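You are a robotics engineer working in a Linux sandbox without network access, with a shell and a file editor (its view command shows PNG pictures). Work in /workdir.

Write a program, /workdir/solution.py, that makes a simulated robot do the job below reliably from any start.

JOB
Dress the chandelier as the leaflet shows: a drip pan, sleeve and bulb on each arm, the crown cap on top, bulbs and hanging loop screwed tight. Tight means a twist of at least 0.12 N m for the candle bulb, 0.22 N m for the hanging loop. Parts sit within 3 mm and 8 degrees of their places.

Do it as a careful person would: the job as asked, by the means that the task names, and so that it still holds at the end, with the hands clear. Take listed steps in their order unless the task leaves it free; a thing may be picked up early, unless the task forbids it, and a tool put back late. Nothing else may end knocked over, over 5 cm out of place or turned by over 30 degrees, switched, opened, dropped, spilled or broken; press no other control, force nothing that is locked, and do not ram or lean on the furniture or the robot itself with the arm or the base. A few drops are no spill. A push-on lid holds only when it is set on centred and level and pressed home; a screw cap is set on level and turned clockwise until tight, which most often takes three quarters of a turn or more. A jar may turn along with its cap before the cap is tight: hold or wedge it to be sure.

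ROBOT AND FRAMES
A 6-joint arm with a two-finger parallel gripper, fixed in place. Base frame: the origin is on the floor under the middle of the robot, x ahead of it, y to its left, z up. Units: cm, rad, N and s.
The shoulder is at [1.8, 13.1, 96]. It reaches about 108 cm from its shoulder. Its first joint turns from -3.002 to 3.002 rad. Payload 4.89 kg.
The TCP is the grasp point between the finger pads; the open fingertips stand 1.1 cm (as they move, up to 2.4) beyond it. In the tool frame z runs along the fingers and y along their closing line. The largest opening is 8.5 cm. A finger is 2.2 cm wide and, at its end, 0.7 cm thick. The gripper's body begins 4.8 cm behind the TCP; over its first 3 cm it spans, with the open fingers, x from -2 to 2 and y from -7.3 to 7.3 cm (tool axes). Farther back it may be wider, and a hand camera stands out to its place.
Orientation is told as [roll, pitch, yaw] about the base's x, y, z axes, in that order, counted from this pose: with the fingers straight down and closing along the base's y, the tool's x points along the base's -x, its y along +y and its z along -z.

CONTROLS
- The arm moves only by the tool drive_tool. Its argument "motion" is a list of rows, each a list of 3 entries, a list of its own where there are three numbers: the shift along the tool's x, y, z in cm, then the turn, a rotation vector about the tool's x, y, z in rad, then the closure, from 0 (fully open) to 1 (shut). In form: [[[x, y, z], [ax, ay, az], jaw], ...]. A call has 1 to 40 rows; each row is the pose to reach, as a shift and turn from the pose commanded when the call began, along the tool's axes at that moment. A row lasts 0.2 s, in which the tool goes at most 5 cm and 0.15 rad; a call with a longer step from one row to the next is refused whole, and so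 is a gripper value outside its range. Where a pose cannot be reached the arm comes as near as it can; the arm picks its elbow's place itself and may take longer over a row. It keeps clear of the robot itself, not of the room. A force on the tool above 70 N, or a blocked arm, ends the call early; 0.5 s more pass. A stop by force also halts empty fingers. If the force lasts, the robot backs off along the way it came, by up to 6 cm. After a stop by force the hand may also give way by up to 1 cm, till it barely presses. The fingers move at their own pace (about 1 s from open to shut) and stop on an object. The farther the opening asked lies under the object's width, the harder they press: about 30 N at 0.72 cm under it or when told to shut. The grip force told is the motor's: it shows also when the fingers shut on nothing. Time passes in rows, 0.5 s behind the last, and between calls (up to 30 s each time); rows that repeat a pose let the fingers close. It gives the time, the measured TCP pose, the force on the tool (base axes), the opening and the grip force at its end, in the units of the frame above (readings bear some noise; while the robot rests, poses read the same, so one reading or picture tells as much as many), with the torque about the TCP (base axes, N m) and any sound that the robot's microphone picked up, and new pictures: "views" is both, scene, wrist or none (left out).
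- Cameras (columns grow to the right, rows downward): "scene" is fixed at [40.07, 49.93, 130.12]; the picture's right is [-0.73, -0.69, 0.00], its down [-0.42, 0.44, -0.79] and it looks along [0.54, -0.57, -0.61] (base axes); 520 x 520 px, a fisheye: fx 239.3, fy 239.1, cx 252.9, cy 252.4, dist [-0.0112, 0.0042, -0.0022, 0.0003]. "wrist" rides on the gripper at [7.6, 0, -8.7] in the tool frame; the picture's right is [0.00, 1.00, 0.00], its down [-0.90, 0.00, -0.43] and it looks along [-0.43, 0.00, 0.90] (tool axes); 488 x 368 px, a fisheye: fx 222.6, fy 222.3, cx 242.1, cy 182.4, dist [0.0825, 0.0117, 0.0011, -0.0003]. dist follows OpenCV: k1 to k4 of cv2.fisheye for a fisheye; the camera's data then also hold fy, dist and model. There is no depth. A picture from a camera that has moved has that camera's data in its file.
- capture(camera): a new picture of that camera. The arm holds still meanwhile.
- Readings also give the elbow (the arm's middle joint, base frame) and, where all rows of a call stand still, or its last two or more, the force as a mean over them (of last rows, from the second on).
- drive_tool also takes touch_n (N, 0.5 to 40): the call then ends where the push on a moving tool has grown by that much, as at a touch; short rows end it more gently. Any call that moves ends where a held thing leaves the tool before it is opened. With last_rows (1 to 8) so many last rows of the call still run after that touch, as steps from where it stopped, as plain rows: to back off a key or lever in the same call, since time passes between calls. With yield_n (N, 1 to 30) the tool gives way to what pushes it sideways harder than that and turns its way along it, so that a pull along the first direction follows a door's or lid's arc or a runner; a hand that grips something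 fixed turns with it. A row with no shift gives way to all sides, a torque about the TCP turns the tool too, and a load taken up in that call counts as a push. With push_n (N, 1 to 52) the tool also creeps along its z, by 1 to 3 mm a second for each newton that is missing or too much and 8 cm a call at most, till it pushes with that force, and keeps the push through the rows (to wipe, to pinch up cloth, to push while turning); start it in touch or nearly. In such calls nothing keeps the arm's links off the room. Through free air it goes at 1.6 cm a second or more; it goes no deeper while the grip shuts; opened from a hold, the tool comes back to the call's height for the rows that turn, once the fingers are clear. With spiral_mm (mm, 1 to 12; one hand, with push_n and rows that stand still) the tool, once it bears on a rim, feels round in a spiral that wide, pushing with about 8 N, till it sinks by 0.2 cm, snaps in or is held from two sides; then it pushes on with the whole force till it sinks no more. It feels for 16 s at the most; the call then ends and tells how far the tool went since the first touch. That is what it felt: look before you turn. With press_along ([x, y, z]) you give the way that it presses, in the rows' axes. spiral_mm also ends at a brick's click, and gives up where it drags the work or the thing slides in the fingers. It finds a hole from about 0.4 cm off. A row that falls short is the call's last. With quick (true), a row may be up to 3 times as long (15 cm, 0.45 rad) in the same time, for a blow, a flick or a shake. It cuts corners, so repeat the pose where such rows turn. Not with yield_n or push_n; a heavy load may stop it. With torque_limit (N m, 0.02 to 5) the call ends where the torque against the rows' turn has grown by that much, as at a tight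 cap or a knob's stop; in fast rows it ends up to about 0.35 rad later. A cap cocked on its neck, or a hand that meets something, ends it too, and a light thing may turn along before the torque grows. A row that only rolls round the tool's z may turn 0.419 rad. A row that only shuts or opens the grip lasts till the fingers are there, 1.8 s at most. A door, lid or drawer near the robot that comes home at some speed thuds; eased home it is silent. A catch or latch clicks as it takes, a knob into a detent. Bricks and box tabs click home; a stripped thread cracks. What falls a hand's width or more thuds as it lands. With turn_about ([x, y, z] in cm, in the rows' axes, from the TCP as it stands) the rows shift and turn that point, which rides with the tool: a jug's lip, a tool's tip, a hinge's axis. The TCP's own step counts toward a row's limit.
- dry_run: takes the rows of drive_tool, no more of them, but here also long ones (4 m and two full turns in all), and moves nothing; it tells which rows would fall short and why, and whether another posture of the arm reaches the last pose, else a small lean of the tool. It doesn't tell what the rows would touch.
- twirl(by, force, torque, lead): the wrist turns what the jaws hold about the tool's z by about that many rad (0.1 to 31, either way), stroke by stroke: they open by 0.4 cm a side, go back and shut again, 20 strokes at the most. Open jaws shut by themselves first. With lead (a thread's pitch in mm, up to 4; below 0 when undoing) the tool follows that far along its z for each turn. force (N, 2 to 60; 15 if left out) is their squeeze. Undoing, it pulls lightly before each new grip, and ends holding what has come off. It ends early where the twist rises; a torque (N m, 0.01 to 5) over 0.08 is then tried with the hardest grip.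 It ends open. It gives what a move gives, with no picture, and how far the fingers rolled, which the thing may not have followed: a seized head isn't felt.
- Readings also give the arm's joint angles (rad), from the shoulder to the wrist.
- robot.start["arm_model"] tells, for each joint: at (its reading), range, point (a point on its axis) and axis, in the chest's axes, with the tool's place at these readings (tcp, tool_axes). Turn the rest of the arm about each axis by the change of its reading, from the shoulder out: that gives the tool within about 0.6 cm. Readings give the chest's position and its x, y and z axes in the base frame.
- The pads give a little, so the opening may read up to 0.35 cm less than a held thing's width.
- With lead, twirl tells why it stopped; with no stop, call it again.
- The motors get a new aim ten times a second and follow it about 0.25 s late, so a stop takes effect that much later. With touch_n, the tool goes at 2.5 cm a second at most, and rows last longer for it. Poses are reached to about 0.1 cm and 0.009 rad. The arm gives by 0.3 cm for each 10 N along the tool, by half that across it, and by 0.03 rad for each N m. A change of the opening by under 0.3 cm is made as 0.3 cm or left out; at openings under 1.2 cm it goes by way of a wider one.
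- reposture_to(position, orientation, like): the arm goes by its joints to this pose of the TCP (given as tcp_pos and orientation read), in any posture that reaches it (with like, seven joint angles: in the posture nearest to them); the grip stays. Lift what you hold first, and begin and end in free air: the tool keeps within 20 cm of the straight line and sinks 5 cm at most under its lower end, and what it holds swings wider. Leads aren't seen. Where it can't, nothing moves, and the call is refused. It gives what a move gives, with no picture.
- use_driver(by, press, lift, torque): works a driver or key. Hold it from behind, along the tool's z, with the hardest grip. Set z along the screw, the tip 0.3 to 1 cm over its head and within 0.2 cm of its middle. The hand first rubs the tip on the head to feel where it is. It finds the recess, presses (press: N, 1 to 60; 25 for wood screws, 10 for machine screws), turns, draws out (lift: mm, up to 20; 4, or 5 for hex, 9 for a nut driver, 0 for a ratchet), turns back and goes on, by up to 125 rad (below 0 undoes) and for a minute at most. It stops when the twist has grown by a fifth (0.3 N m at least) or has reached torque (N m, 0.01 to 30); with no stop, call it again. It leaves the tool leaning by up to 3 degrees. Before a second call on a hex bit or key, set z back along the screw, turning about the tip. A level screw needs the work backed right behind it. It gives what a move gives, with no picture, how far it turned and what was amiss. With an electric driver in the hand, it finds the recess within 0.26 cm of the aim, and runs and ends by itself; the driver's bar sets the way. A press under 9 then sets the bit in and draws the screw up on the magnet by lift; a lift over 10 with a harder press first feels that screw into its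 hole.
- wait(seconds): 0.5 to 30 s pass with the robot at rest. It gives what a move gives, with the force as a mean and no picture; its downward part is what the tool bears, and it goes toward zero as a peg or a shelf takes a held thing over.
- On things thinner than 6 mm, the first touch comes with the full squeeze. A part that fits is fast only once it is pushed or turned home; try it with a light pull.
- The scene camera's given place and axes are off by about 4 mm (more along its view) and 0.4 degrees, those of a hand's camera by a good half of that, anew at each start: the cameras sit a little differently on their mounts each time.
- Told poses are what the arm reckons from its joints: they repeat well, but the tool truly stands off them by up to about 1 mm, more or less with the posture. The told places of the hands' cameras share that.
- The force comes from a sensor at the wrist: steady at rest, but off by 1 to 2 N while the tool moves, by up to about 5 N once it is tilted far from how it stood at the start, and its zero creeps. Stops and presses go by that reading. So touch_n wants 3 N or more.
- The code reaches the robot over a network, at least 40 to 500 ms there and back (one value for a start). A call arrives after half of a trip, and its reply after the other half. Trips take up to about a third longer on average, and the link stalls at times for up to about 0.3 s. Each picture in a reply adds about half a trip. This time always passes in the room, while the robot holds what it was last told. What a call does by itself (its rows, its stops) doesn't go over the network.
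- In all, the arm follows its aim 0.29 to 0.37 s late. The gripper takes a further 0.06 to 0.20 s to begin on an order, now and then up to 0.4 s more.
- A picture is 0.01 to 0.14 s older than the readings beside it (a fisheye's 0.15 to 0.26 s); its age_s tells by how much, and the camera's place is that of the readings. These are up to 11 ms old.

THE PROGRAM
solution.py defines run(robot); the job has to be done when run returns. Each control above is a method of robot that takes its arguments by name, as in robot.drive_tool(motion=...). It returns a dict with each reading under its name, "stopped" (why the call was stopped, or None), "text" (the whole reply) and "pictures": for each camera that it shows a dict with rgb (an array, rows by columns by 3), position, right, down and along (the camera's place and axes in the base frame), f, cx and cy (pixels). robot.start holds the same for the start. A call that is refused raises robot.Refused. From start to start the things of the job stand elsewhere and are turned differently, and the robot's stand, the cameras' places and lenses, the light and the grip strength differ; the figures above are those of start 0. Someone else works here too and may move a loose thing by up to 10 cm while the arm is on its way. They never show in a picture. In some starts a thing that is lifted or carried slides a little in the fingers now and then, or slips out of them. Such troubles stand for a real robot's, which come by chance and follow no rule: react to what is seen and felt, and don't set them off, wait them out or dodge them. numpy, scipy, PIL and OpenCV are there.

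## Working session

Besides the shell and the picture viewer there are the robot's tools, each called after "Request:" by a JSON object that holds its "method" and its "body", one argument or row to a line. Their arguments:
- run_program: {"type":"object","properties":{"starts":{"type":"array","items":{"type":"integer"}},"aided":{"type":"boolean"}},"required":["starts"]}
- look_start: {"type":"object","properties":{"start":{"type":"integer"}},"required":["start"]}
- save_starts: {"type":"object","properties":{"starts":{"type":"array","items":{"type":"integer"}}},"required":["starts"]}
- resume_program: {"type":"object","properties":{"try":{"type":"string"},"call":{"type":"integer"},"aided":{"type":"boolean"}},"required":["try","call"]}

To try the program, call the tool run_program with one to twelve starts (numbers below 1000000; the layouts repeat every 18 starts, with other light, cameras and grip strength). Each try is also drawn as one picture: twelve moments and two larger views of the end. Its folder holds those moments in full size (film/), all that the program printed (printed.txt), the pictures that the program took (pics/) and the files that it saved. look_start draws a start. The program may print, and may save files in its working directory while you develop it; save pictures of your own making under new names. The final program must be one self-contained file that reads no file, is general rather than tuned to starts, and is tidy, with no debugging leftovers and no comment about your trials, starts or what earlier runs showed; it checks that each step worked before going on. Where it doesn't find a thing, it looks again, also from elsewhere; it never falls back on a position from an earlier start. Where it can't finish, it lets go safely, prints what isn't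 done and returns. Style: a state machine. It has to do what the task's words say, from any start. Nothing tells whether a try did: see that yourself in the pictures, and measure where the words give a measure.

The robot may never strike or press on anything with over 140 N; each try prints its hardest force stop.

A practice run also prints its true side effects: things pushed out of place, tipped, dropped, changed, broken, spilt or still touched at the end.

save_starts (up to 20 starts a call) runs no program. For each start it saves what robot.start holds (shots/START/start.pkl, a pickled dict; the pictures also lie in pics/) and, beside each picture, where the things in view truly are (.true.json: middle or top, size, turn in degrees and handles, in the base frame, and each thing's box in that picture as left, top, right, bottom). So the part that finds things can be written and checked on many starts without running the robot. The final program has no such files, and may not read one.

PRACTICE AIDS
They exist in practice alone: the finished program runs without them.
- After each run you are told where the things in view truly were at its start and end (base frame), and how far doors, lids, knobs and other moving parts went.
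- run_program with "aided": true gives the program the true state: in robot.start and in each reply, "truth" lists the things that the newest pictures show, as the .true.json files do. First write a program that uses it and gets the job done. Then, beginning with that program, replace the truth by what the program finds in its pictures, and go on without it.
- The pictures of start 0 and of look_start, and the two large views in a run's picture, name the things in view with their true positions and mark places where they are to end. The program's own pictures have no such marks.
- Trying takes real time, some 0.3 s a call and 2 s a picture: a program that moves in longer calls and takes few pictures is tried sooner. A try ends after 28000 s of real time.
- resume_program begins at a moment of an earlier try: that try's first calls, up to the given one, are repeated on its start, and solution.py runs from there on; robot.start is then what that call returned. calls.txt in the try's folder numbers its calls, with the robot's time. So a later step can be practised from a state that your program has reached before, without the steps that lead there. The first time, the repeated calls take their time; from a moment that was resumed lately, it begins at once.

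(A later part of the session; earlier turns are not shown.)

Request:
{"method": "run_program", "body": {
  "starts": [166,167,168,169,170,173,174,175,177,212],
  "aided": false
}}

```text
start 166: the program ran to its end; ended at 2524 s after 752 calls; force stops 0; side effects: none; picture: runs/056_start166/film.png
truly, at the start (base frame, cm): drip pan middle [90.7, -14.5, 74.8], turned -131.0 degrees; candle sleeve middle [69.9, -37.8, 77.5], turned -82.0 degrees; drip pan middle [87.0, 5.7, 74.8], turned 175.0 degrees; candle sleeve middle [78.2, -6.1, 77.5], turned 166.0 degrees; drip pan middle [50.5, -25.5, 74.8], turned 61.0 degrees; candle sleeve middle [63.6, -1.9, 77.5], turned -62.0 degrees; drip pan middle [24.9, -60.5, 74.8], turned -14.0 degrees; candle sleeve middle [65.9, -21.1, 77.5], turned 122.0 degrees; crown cap middle [60.3, -61.6, 74.7], turned -130.0 degrees; candle bulb middle [36.5, -27.4, 75.7], turned 73.0 degrees; candle bulb middle [39.7, -58.6, 75.7], turned -112.0 degrees; candle bulb middle [45.5, -18.2, 75.7], turned -121.0 degrees; candle bulb middle [42.3, -36.7, 75.7], turned -13.0 degrees; hanging loop middle [54.5, -42.5, 75.0], turned -138.0 degrees
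truly, at the end (base frame, cm): drip pan middle [61.2, -18.9, 83.6], turned -135.0 degrees; candle sleeve middle [61.2, -18.8, 86.7], turned 94.0 degrees; drip pan middle [61.1, -46.8, 83.6], turned 179.0 degrees; candle sleeve middle [75.1, -32.9, 86.7], turned 13.0 degrees; drip pan middle [47.2, -32.9, 83.6], turned 62.0 degrees; candle sleeve middle [61.1, -46.8, 86.7], turned 148.0 degrees; drip pan middle [75.2, -32.8, 83.6], turned -16.0 degrees; candle sleeve middle [47.1, -32.9, 86.7], turned -44.0 degrees; crown cap middle [61.1, -32.9, 98.0], turned 65.0 degrees; candle bulb middle [47.2, -32.9, 93.7], turned 102.0 degrees; candle bulb middle [75.2, -32.9, 93.7], turned -107.0 degrees; candle bulb middle [61.2, -18.9, 93.7], turned 82.0 degrees; candle bulb middle [61.2, -46.9, 93.7], turned -81.0 degrees; hanging loop middle [61.2, -32.9, 101.7], turned 22.0 degrees
grip: stopped in row 14: the held thing left the tool; the commanded pose is now the measured one

start 167: the program ran to its end; ended at 2574 s after 740 calls; force stops 0; side effects: none; picture: runs/056_start167/film.png
truly, at the start (base frame, cm): drip pan middle [34.1, 14.7, 74.8], turned 159.0 degrees; candle sleeve middle [70.5, 14.4, 77.5], turned -76.0 degrees; drip pan middle [45.6, 28.1, 74.8], turned -52.0 degrees; candle sleeve middle [73.6, 6.8, 75.1], turned -59.0 degrees; drip pan middle [48.6, -3.0, 74.8], turned 100.0 degrees; candle sleeve middle [60.1, -12.6, 77.5], turned -51.0 degrees; drip pan middle [61.2, -21.4, 74.8], turned 49.0 degrees; candle sleeve middle [63.7, 6.9, 77.5], turned 139.0 degrees; crown cap middle [82.3, 5.0, 74.7], turned 45.0 degrees; candle bulb middle [77.3, -8.7, 75.7], turned 111.0 degrees; candle bulb middle [96.9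, -24.3, 75.7], turned -38.0 degrees; candle bulb middle [95.0, -36.3, 75.7], turned 154.0 degrees; candle bulb middle [61.2, 3.7, 75.7], turned 101.0 degrees; hanging loop middle [81.5, -28.6, 75.0], turned -15.0 degrees
truly, at the end (base frame, cm): drip pan middle [54.3, -2.5, 83.6], turned -6.0 degrees; candle sleeve middle [54.2, -2.5, 86.7], turned 126.0 degrees; drip pan middle [82.2, -2.4, 83.6], turned -52.0 degrees; candle sleeve middle [82.2, -2.5, 86.7], turned 57.0 degrees; drip pan middle [68.3, -16.4, 83.6], turned 97.0 degrees; candle sleeve middle [68.2, 11.5, 86.7], turned 118.0 degrees; drip pan middle [68.3, 11.5, 83.6], turned 66.0 degrees; candle sleeve middle [68.2, -16.5, 86.7], turned 138.0 degrees; crown cap middle [68.3, -2.4, 98.0], turned -115.0 degrees; candle bulb middle [68.2, 11.5, 93.7], turned 62.0 degrees; candle bulb middle [82.2, -2.5, 93.7], turned 73.0 degrees; candle bulb middle [54.2, -2.5, 93.7], turned -88.0 degrees; candle bulb middle [68.2, -16.5, 93.7], turned 167.0 degrees; hanging loop middle [68.2, -2.5, 101.7], turned 68.0 degrees

start 168: the program ran to its end; ended at 2738 s after 788 calls; force stops 0; side effects: none; picture: runs/056_start168/film.png
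truly, at the start (base frame, cm): drip pan middle [85.2, -21.0, 74.8], turned 108.0 degrees; candle sleeve middle [75.0, -37.1, 77.5], turned -13.0 degrees; drip pan middle [97.9, -24.0, 74.8], turned 130.0 degrees; candle sleeve middle [81.7, -29.3, 77.5], turned 49.0 degrees; drip pan middle [57.0, -39.5, 74.8], turned -92.0 degrees; candle sleeve middle [86.2, -32.5, 77.5], turned 37.0 degrees; drip pan middle [39.2, -70.4, 74.8], turned 20.0 degrees; candle sleeve middle [80.3, -8.9, 77.5], turned -105.0 degrees; crown cap middle [59.5, -58.4, 74.7], turned -132.0 degrees; candle bulb middle [35.0, -60.4, 75.7], turned -158.0 degrees; candle bulb middle [45.0, -75.9, 75.7], turned -167.0 degrees; candle bulb middle [44.2, -41.2, 75.7], turned 128.0 degrees; candle bulb middle [51.7, -83.1, 75.7], turned -122.0 degrees; hanging loop middle [69.6, -62.5, 75.0], turned -91.0 degrees
truly, at the end (base frame, cm): drip pan middle [64.8, -36.6, 83.6], turned 122.0 degrees; candle sleeve middle [78.7, -50.5, 86.7], turned -11.0 degrees; drip pan middle [64.7, -64.6, 83.6], turned 128.0 degrees; candle sleeve middle [64.6, -64.5, 86.7], turned -46.0 degrees; drip pan middle [50.8, -50.6, 83.6], turned -88.0 degrees; candle sleeve middle [50.7, -50.5, 86.7], turned -125.0 degrees; drip pan middle [78.7, -50.6, 83.6], turned 71.0 degrees; candle sleeve middle [64.7, -36.5, 86.7], turned 68.0 degrees; crown cap middle [64.7, -50.5, 98.0], turned 37.0 degrees; candle bulb middle [78.7, -50.6, 93.7], turned 84.0 degrees; candle bulb middle [64.7, -36.6, 93.7], turned 125.0 degrees; candle bulb middle [50.7, -50.6, 93.7], turned -96.0 degrees; candle bulb middle [64.7, -64.6, 93.7], turned 43.0 degrees; hanging loop middle [64.7, -50.6, 101.7], turned 74.0 degrees

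start 169: the program ran to its end; ended at 2417 s after 735 calls; force stops 0; side effects: none; picture: runs/056_start169/film.png
truly, at the start (base frame, cm): drip pan middle [85.1, -2.3, 74.8], turned -46.0 degrees; candle sleeve middle [74.1, -11.2, 77.5], turned 57.0 degrees; drip pan middle [67.4, -25.8, 74.8], turned 57.0 degrees; candle sleeve middle [46.2, -34.3, 77.5], turned -63.0 degrees; drip pan middle [91.4, -25.4, 74.8], turned 118.0 degrees; candle sleeve middle [60.8, -54.5, 77.5], turned -146.0 degrees; drip pan middle [68.3, -72.5, 74.8], turned 129.0 degrees; candle sleeve middle [75.7, -56.2, 77.5], turned 65.0 degrees; crown cap middle [71.6, -60.1, 74.7], turned -45.0 degrees; candle bulb middle [32.5, -67.0, 75.7], turned 176.0 degrees; candle bulb middle [26.1, -63.0, 75.7], turned -168.0 degrees; candle bulb middle [75.0, -48.3, 75.7], turned 9.0 degrees; candle bulb middle [82.2, -49.8, 75.7], turned 12.0 degrees; hanging loop middle [45.9, -81.5, 75.0], turned -162.0 degrees
truly, at the end (base frame, cm): drip pan middle [64.7, -57.4, 83.6], turned -45.0 degrees; candle sleeve middle [50.7, -43.6, 86.7], turned -138.0 degrees; drip pan middle [64.7, -29.6, 83.6], turned -134.0 degrees; candle sleeve middle [64.7, -57.4, 86.7], turned 139.0 degrees; drip pan middle [50.7, -43.4, 83.6], turned 119.0 degrees; candle sleeve middle [64.8, -29.4, 86.7], turned 25.0 degrees; drip pan middle [78.6, -43.5, 83.6], turned 127.0 degrees; candle sleeve middle [78.7, -43.6, 86.7], turned -126.0 degrees; crown cap middle [64.7, -43.4, 98.0], turned 126.0 degrees; candle bulb middle [78.7, -43.5, 93.7], turned 99.0 degrees; candle bulb middle [64.7, -57.5, 93.7], turned 177.0 degrees; candle bulb middle [50.7, -43.5, 93.7], turned -64.0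 degrees; candle bulb middle [64.7, -29.5, 93.7], turned -10.0 degrees; hanging loop middle [64.7, -43.5, 101.7], turned 147.0 degrees
grip: stopped in row 9: the held thing left the tool; the commanded pose is now the measured one

start 170: the program ran to its end; ended at 2638 s after 775 calls; force stops 0; side effects: none; picture: runs/056_start170/film.png
truly, at the start (base frame, cm): drip pan middle [90.7, 4.6, 74.8], turned -19.0 degrees; candle sleeve middle [84.9, -26.0, 77.5], turned -151.0 degrees; drip pan middle [72.5, -23.8, 74.8], turned -31.0 degrees; candle sleeve middle [55.9, -16.3, 77.5], turned 157.0 degrees; drip pan middle [77.0, -0.4, 74.8], turned 59.0 degrees; candle sleeve middle [56.1, -32.5, 77.5], turned 87.0 degrees; drip pan middle [41.5, -22.9, 74.8], turned 5.0 degrees; candle sleeve middle [62.7, 3.2, 77.5], turned -72.0 degrees; crown cap middle [28.9, -56.1, 74.7], turned 117.0 degrees; candle bulb middle [57.9, -38.0, 75.7], turned -18.0 degrees; candle bulb middle [47.8, -31.9, 75.7], turned 53.0 degrees; candle bulb middle [42.4, -54.2, 75.7], turned -113.0 degrees; candle bulb middle [21.6, -46.5, 75.7], turned -168.0 degrees; hanging loop middle [67.5, -31.9, 75.0], turned 153.0 degrees
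truly, at the end (base frame, cm): drip pan middle [47.2, -25.8, 83.6], turned -20.0 degrees; candle sleeve middle [75.2, -25.8, 86.7], turned 19.0 degrees; drip pan middle [61.2, -39.8, 83.6], turned -19.0 degrees; candle sleeve middle [61.2, -11.8, 86.7], turned -31.0 degrees; drip pan middle [61.1, -11.8, 83.6], turned 58.0 degrees; candle sleeve middle [61.2, -39.8, 86.7], turned -102.0 degrees; drip pan middle [75.2, -25.8, 83.6], turned 5.0 degrees; candle sleeve middle [47.3, -25.8, 86.7], turned 129.0 degrees; crown cap middle [61.3, -25.8, 98.0], turned -73.0 degrees; candle bulb middle [61.2, -39.8, 93.7], turned -65.0 degrees; candle bulb middle [61.2, -11.8, 93.7], turned 102.0 degrees; candle bulb middle [75.2, -25.8, 93.7], turned 86.0 degrees; candle bulb middle [47.2, -25.8, 93.7], turned -146.0 degrees; hanging loop middle [61.2, -25.8, 101.7], turned 10.0 degrees
approach: the fingers touched something on the way to the candle bulb

start 173: the program ran to its end; ended at 2523 s after 702 calls; force stops 0; side effects: none; picture: runs/056_start173/film.png
truly, at the start (base frame, cm): drip pan middle [45.4, -2.1, 74.8], turned 32.0 degrees; candle sleeve middle [43.1, 17.0, 77.5], turned -74.0 degrees; drip pan middle [49.3, 31.5, 74.8], turned 3.0 degrees; candle sleeve middle [60.1, -2.2, 77.5], turned 21.0 degrees; drip pan middle [50.1, 20.9, 74.8], turned 80.0 degrees; candle sleeve middle [52.9, -17.6, 77.5], turned 10.0 degrees; drip pan middle [80.4, -22.0, 74.8], turned 155.0 degrees; candle sleeve middle [66.5, 29.0, 77.5], turned 140.0 degrees; crown cap middle [64.2, -54.7, 74.7], turned 27.0 degrees; candle bulb middle [52.1, -56.7, 75.7], turned -126.0 degrees; candle bulb middle [77.6, -50.2, 75.7], turned 101.0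 degrees; candle bulb middle [64.2, -6.0, 75.7], turned 60.0 degrees; candle bulb middle [52.2, -48.9, 75.7], turned -146.0 degrees; hanging loop middle [80.9, -39.0, 75.0], turned 45.0 degrees; peg board middle [59.0, 7.5, 75.3], turned -90.0 degrees
truly, at the end (base frame, cm): drip pan middle [51.5, -24.8, 83.6], turned 86.0 degrees; candle sleeve middle [51.7, -24.8, 86.7], turned 91.0 degrees; drip pan middle [51.6, -5.1, 83.6], turned 62.0 degrees; candle sleeve middle [71.4, -24.9, 86.7], turned -171.0 degrees; drip pan middle [71.4, -24.9, 83.6], turned 97.0 degrees; candle sleeve middle [51.6, -5.2, 86.7], turned 111.0 degrees; drip pan middle [71.4, -5.0, 83.6], turned 154.0 degrees; candle sleeve middle [71.4, -5.1, 86.7], turned -58.0 degrees; crown cap middle [61.5, -15.0, 98.0], turned -162.0 degrees; candle bulb middle [51.6, -5.1, 93.7], turned -106.0 degrees; candle bulb middle [51.6, -24.9, 93.7], turned 59.0 degrees; candle bulb middle [71.4, -24.9, 93.7], turned -14.0 degrees; candle bulb middle [71.4, -5.1, 93.7], turned 87.0 degrees; hanging loop middle [61.5, -15.0, 101.7], turned 88.0 degrees; peg board middle [59.0, 7.5, 75.3], turned -90.0 degrees

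start 174: the program ran to its end; ended at 7157 s after 2216 calls; force stops 0; side effects: ch pan2 on the floor; picture: runs/056_start174/film.png
truly, at the start (base frame, cm): drip pan middle [65.7, -57.1, 74.8], turned -95.0 degrees; candle sleeve middle [81.8, -54.6, 78.7], turned -72.0 degrees; drip pan middle [92.8, -35.7, 74.8], turned 94.0 degrees; candle sleeve middle [81.3, -26.0, 77.5], turned 166.0 degrees; drip pan middle [92.7, -58.1, 74.8], turned 125.0 degrees; candle sleeve middle [96.6, -27.8, 77.5], turned -137.0 degrees; drip pan middle [47.2, -44.1, 74.8], turned 8.0 degrees; candle sleeve middle [74.4, -31.5, 77.5], turned -169.0 degrees; crown cap middle [56.5, -35.8, 74.7], turned -68.0 degrees; candle bulb middle [23.5, -50.4, 75.7], turned -88.0 degrees; candle bulb middle [70.3, -43.5, 75.7], turned 76.0 degrees; candle bulb middle [39.5, -33.6, 75.7], turned -7.0 degrees; candle bulb middle [49.5, -63.3, 75.7], turned 153.0 degrees; hanging loop middle [25.0, -40.5, 75.0], turned 20.0 degrees
truly, at the end (base frame, cm): drip pan middle [69.8, -56.4, 83.6], turned 115.0 degrees; candle sleeve middle [81.8, -54.6, 78.7], turned -72.0 degrees; drip pan middle [50.1, -36.5, 83.6], turned 85.0 degrees; candle sleeve middle [81.3, -26.0, 77.5], turned 166.0 degrees; candle sleeve middle [11.5, -60.9, 77.5], turned -43.0 degrees; drip pan middle [69.9, -36.6, 83.6], turned 26.0 degrees; candle sleeve middle [74.4, -31.5, 77.5], turned -169.0 degrees; crown cap middle [56.5, -35.8, 74.7], turned -68.0 degrees; candle bulb middle [23.5, -50.4, 75.7], turned -88.0 degrees; candle bulb middle [24.1, -69.8, 75.7], turned 156.0 degrees; candle bulb middle [39.5, -33.6, 75.7], turned -7.0 degrees; candle bulb middle [49.5, -63.3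, 75.7], turned 153.0 degrees; hanging loop middle [25.0, -40.5, 75.0], turned 20.0 degrees
choose: no drip pan is within reach
carry: stopped in row 19: the held thing left the tool; the commanded pose is now the measured one
approach: the drip pan is no longer where it was
choose: no drip pan is within reach
choose: no drip pan is within reach
choose: no drip pan is within reach
choose: no drip pan is within reach
choose: no drip pan is within reach
choose: no drip pan is within reach
choose: no drip pan is within reach
choose: no drip pan is within reach
choose: no drip pan is within reach
choose: no drip pan is within reach
choose: no drip pan is within reach
choose: no drip pan is within reach
choose: no drip pan is within reach
choose: no drip pan is within reach
choose: no drip pan is within reach
choose: no drip pan is within reach
choose: no drip pan is within reach
choose: no drip pan is within reach
choose: no drip pan is within reach
choose: no drip pan is within reach
choose: no drip pan is within reach
Not done: a drip pan is not on.
Not done: a candle sleeve is not on.
Not done: a candle sleeve is not on.
Not done: a candle sleeve is not on.
Not done: a candle sleeve is not on.
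Not done: a candle bulb is not on.
Not done: a candle bulb is not on.
Not done: a candle bulb is not on.
Not done: a candle bulb is not on.
Not done: a crown cap is not on.
Not done: a hanging loop is not on.

start 175: the program ran to its end; ended at 2574 s after 784 calls; force stops 0; side effects: none; picture: runs/056_start175/film.png
truly, at the start (base frame, cm): drip pan middle [61.4, 44.5, 74.8], turned 41.0 degrees; candle sleeve middle [64.9, 22.2, 77.5], turned -18.0 degrees; drip pan middle [82.8, 41.3, 74.8], turned 151.0 degrees; candle sleeve middle [81.9, 11.6, 77.5], turned -167.0 degrees; drip pan middle [75.1, 49.9, 74.8], turned 95.0 degrees; candle sleeve middle [58.6, 33.8, 77.5], turned 71.0 degrees; drip pan middle [80.6, -39.5, 74.8], turned 158.0 degrees; candle sleeve middle [66.7, 13.8, 77.5], turned -77.0 degrees; crown cap middle [79.8, -13.8, 74.7], turned 124.0 degrees; candle bulb middle [63.3, -11.4, 75.7], turned 120.0 degrees; candle bulb middle [69.3, -41.1, 75.7], turned -156.0 degrees; candle bulb middle [98.0, -35.8, 75.7], turned 128.0 degrees; candle bulb middle [64.7, 0.1, 75.7], turned 157.0 degrees; hanging loop middle [90.6, -5.5, 75.0], turned 50.0 degrees
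truly, at the end (base frame, cm): drip pan middle [86.4, 9.9, 83.6], turned 43.0 degrees; candle sleeve middle [86.3, -9.8, 86.7], turned -177.0 degrees; drip pan middle [66.6, -9.9, 83.6], turned 151.0 degrees; candle sleeve middle [66.7, -9.9, 86.7], turned 5.0 degrees; drip pan middle [86.5, -9.8, 83.6], turned 114.0 degrees; candle sleeve middle [86.5, 10.0, 86.7], turned -108.0 degrees; drip pan middle [66.6, 9.9, 83.6], turned -119.0 degrees; candle sleeve middle [66.6, 9.9, 86.7], turned -77.0 degrees; crown cap middle [76.6, 0.0, 98.0], turned -65.0 degrees; candle bulb middle [86.4, -9.9, 93.7], turned -130.0 degrees; candle bulb middle [66.6, -9.9, 93.7], turned 122.0 degrees; candle bulb middle [86.4, 9.9, 93.7], turned -107.0 degrees; candle bulb middle [66.6, 9.9, 93.7], turned 144.0 degrees; hanging loop middle [76.5, 0.0, 101.7], turned 76.0 degrees

start 177: the program ran to its end; ended at 3038 s after 880 calls; force stops 0; side effects: none; picture: runs/056_start177/film.png
truly, at the start (base frame, cm): drip pan middle [39.2, 2.4, 74.8], turned -153.0 degrees; candle sleeve middle [42.1, -21.7, 77.5], turned -25.0 degrees; drip pan middle [52.1, -4.9, 74.8], turned -134.0 degrees; candle sleeve middle [60.6, -9.1, 77.5], turned 151.0 degrees; drip pan middle [40.3, -9.3, 74.8], turned 155.0 degrees; candle sleeve middle [49.9, -32.5, 77.5], turned -26.0 degrees; drip pan middle [59.6, -63.5, 74.8], turned 67.0 degrees; candle sleeve middle [61.0, -30.1, 78.7], turned 163.0 degrees; crown cap middle [50.4, -64.7, 74.7], turned 150.0 degrees; candle bulb middle [67.4, -50.4, 75.7], turned -132.0 degrees; candle bulb middle [74.0, -50.2, 75.7], turned 148.0 degrees; candle bulb middle [43.7, -77.9, 75.7], turned -29.0 degrees; candle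 bulb middle [41.0, -57.7, 75.7], turned -87.0 degrees; hanging loop middle [48.2, -56.4, 75.0], turned -111.0 degrees
truly, at the end (base frame, cm): drip pan middle [46.6, -59.8, 83.6], turned 48.0 degrees; candle sleeve middle [46.6, -40.0, 86.7], turned 146.0 degrees; drip pan middle [66.4, -40.1, 83.6], turned -140.0 degrees; candle sleeve middle [66.4, -40.1, 86.7], turned -39.0 degrees; drip pan middle [46.6, -40.1, 83.6], turned 149.0 degrees; candle sleeve middle [46.6, -59.8, 86.7], turned 172.0 degrees; drip pan middle [66.4, -60.0, 83.6], turned 68.0 degrees; candle sleeve middle [66.4, -59.9, 86.7], turned -177.0 degrees; crown cap middle [56.4, -50.0, 98.0], turned -40.0 degrees; candle bulb middle [66.4, -40.1, 93.7], turned 51.0 degrees; candle bulb middle [46.6, -59.9, 93.7], turned 138.0 degrees; candle bulb middle [66.4, -59.9, 93.7], turned 79.0 degrees; candle bulb middle [46.6, -40.1, 93.7], turned 131.0 degrees; hanging loop middle [56.5, -50.0, 101.7], turned 62.0 degrees
grip: stopped in row 5: the held thing left the tool; the commanded pose is now the measured one
grip: the fingers missed the hanging loop
grip: stopped in row 6: the held thing left the tool; the commanded pose is now the measured one
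grip: stopped in row 18: the held thing left the tool; the commanded pose is now the measured one
approach: the candle bulb is no longer where it was

start 212: the program ran to its end; ended at 7027 s after 2155 calls; force stops 0; side effects: ch loop on the floor; picture: runs/056_start212/film.png
truly, at the start (base frame, cm): drip pan middle [76.5, 14.6, 74.8], turned -111.0 degrees; candle sleeve middle [78.1, 3.0, 78.7], turned -136.0 degrees; drip pan middle [90.6, 20.7, 74.8], turned 123.0 degrees; candle sleeve middle [96.0, -6.0, 77.5], turned -53.0 degrees; drip pan middle [85.0, -5.9, 74.8], turned 176.0 degrees; candle sleeve middle [92.4, -19.0, 78.3], turned -27.0 degrees; drip pan middle [68.4, -57.4, 74.8], turned -167.0 degrees; candle sleeve middle [83.0, -12.1, 77.5], turned 7.0 degrees; crown cap middle [70.0, -31.1, 74.7], turned -44.0 degrees; candle bulb middle [84.2, -36.1, 75.7], turned 79.0 degrees; candle bulb middle [94.2, -34.5, 75.7], turned -43.0 degrees; candle bulb middle [76.5, -26.1, 75.7], turned 138.0 degrees; candle bulb middle [77.7, -15.6, 75.7], turned 130.0 degrees; hanging loop middle [85.9, -54.8, 75.0], turned 78.0 degrees
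truly, at the end (base frame, cm): drip pan middle [76.6, -10.1, 83.6], turned -98.0 degrees; drip pan middle [96.4, -10.1, 83.6], turned 132.0 degrees; candle sleeve middle [76.6, -29.9, 86.7], turned 113.0 degrees; candle sleeve middle [76.7, -10.1, 86.7], turned 135.0 degrees; drip pan middle [76.7, -29.9, 83.6], turned -165.0 degrees; candle sleeve middle [96.5, -10.0, 86.7], turned 56.0 degrees; crown cap middle [86.6, -20.0, 98.0], turned 156.0 degrees; candle bulb middle [76.6, -10.1, 93.7], turned 62.0 degrees; candle bulb middle [76.6, -29.9, 93.7], turned 75.0 degrees; candle bulb middle [96.4, -10.1, 93.7], turned 128.0 degrees; candle bulb middle [96.4, -29.9, 93.7], turned -160.0 degrees; hanging loop middle [48.2, -4.8, 1.0], turned -129.0 degrees
carry: stopped in row 18: the held thing left the tool; the commanded pose is now the measured one
choose: no hanging loop is within reach
choose: no hanging loop is within reach
choose: no hanging loop is within reach
choose: no hanging loop is within reach
choose: no hanging loop is within reach
choose: no hanging loop is within reach
choose: no hanging loop is within reach
choose: no hanging loop is within reach
choose: no hanging loop is within reach
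choose: no hanging loop is within reach
choose: no hanging loop is within reach
choose: no hanging loop is within reach
choose: no hanging loop is within reach
choose: no hanging loop is within reach
choose: no hanging loop is within reach
choose: no hanging loop is within reach
choose: no hanging loop is within reach
choose: no hanging loop is within reach
choose: no hanging loop is within reach
choose: no hanging loop is within reach
choose: no hanging loop is within reach
choose: no hanging loop is within reach
choose: no hanging loop is within reach
Not done: a hanging loop is not on.
```

```bash
cd /workdir; ls runs/056_start174 runs/056_start212; grep -n "left the tool" runs/056_start174/calls.txt runs/056_start212/calls.txt | cut -c1-600; head -5 runs/056_start174/calls.txt | cut -c1-400
```

```text
runs/056_start174:
calls.txt
film
film.png
pics
printed.txt
solution.py

runs/056_start212:
calls.txt
film
film.png
pics
printed.txt
solution.py
1 4.5 s drive_tool
2 4.6 s capture
3 8.0 s drive_tool
4 8.1 s capture
5 11.4 s drive_tool
```

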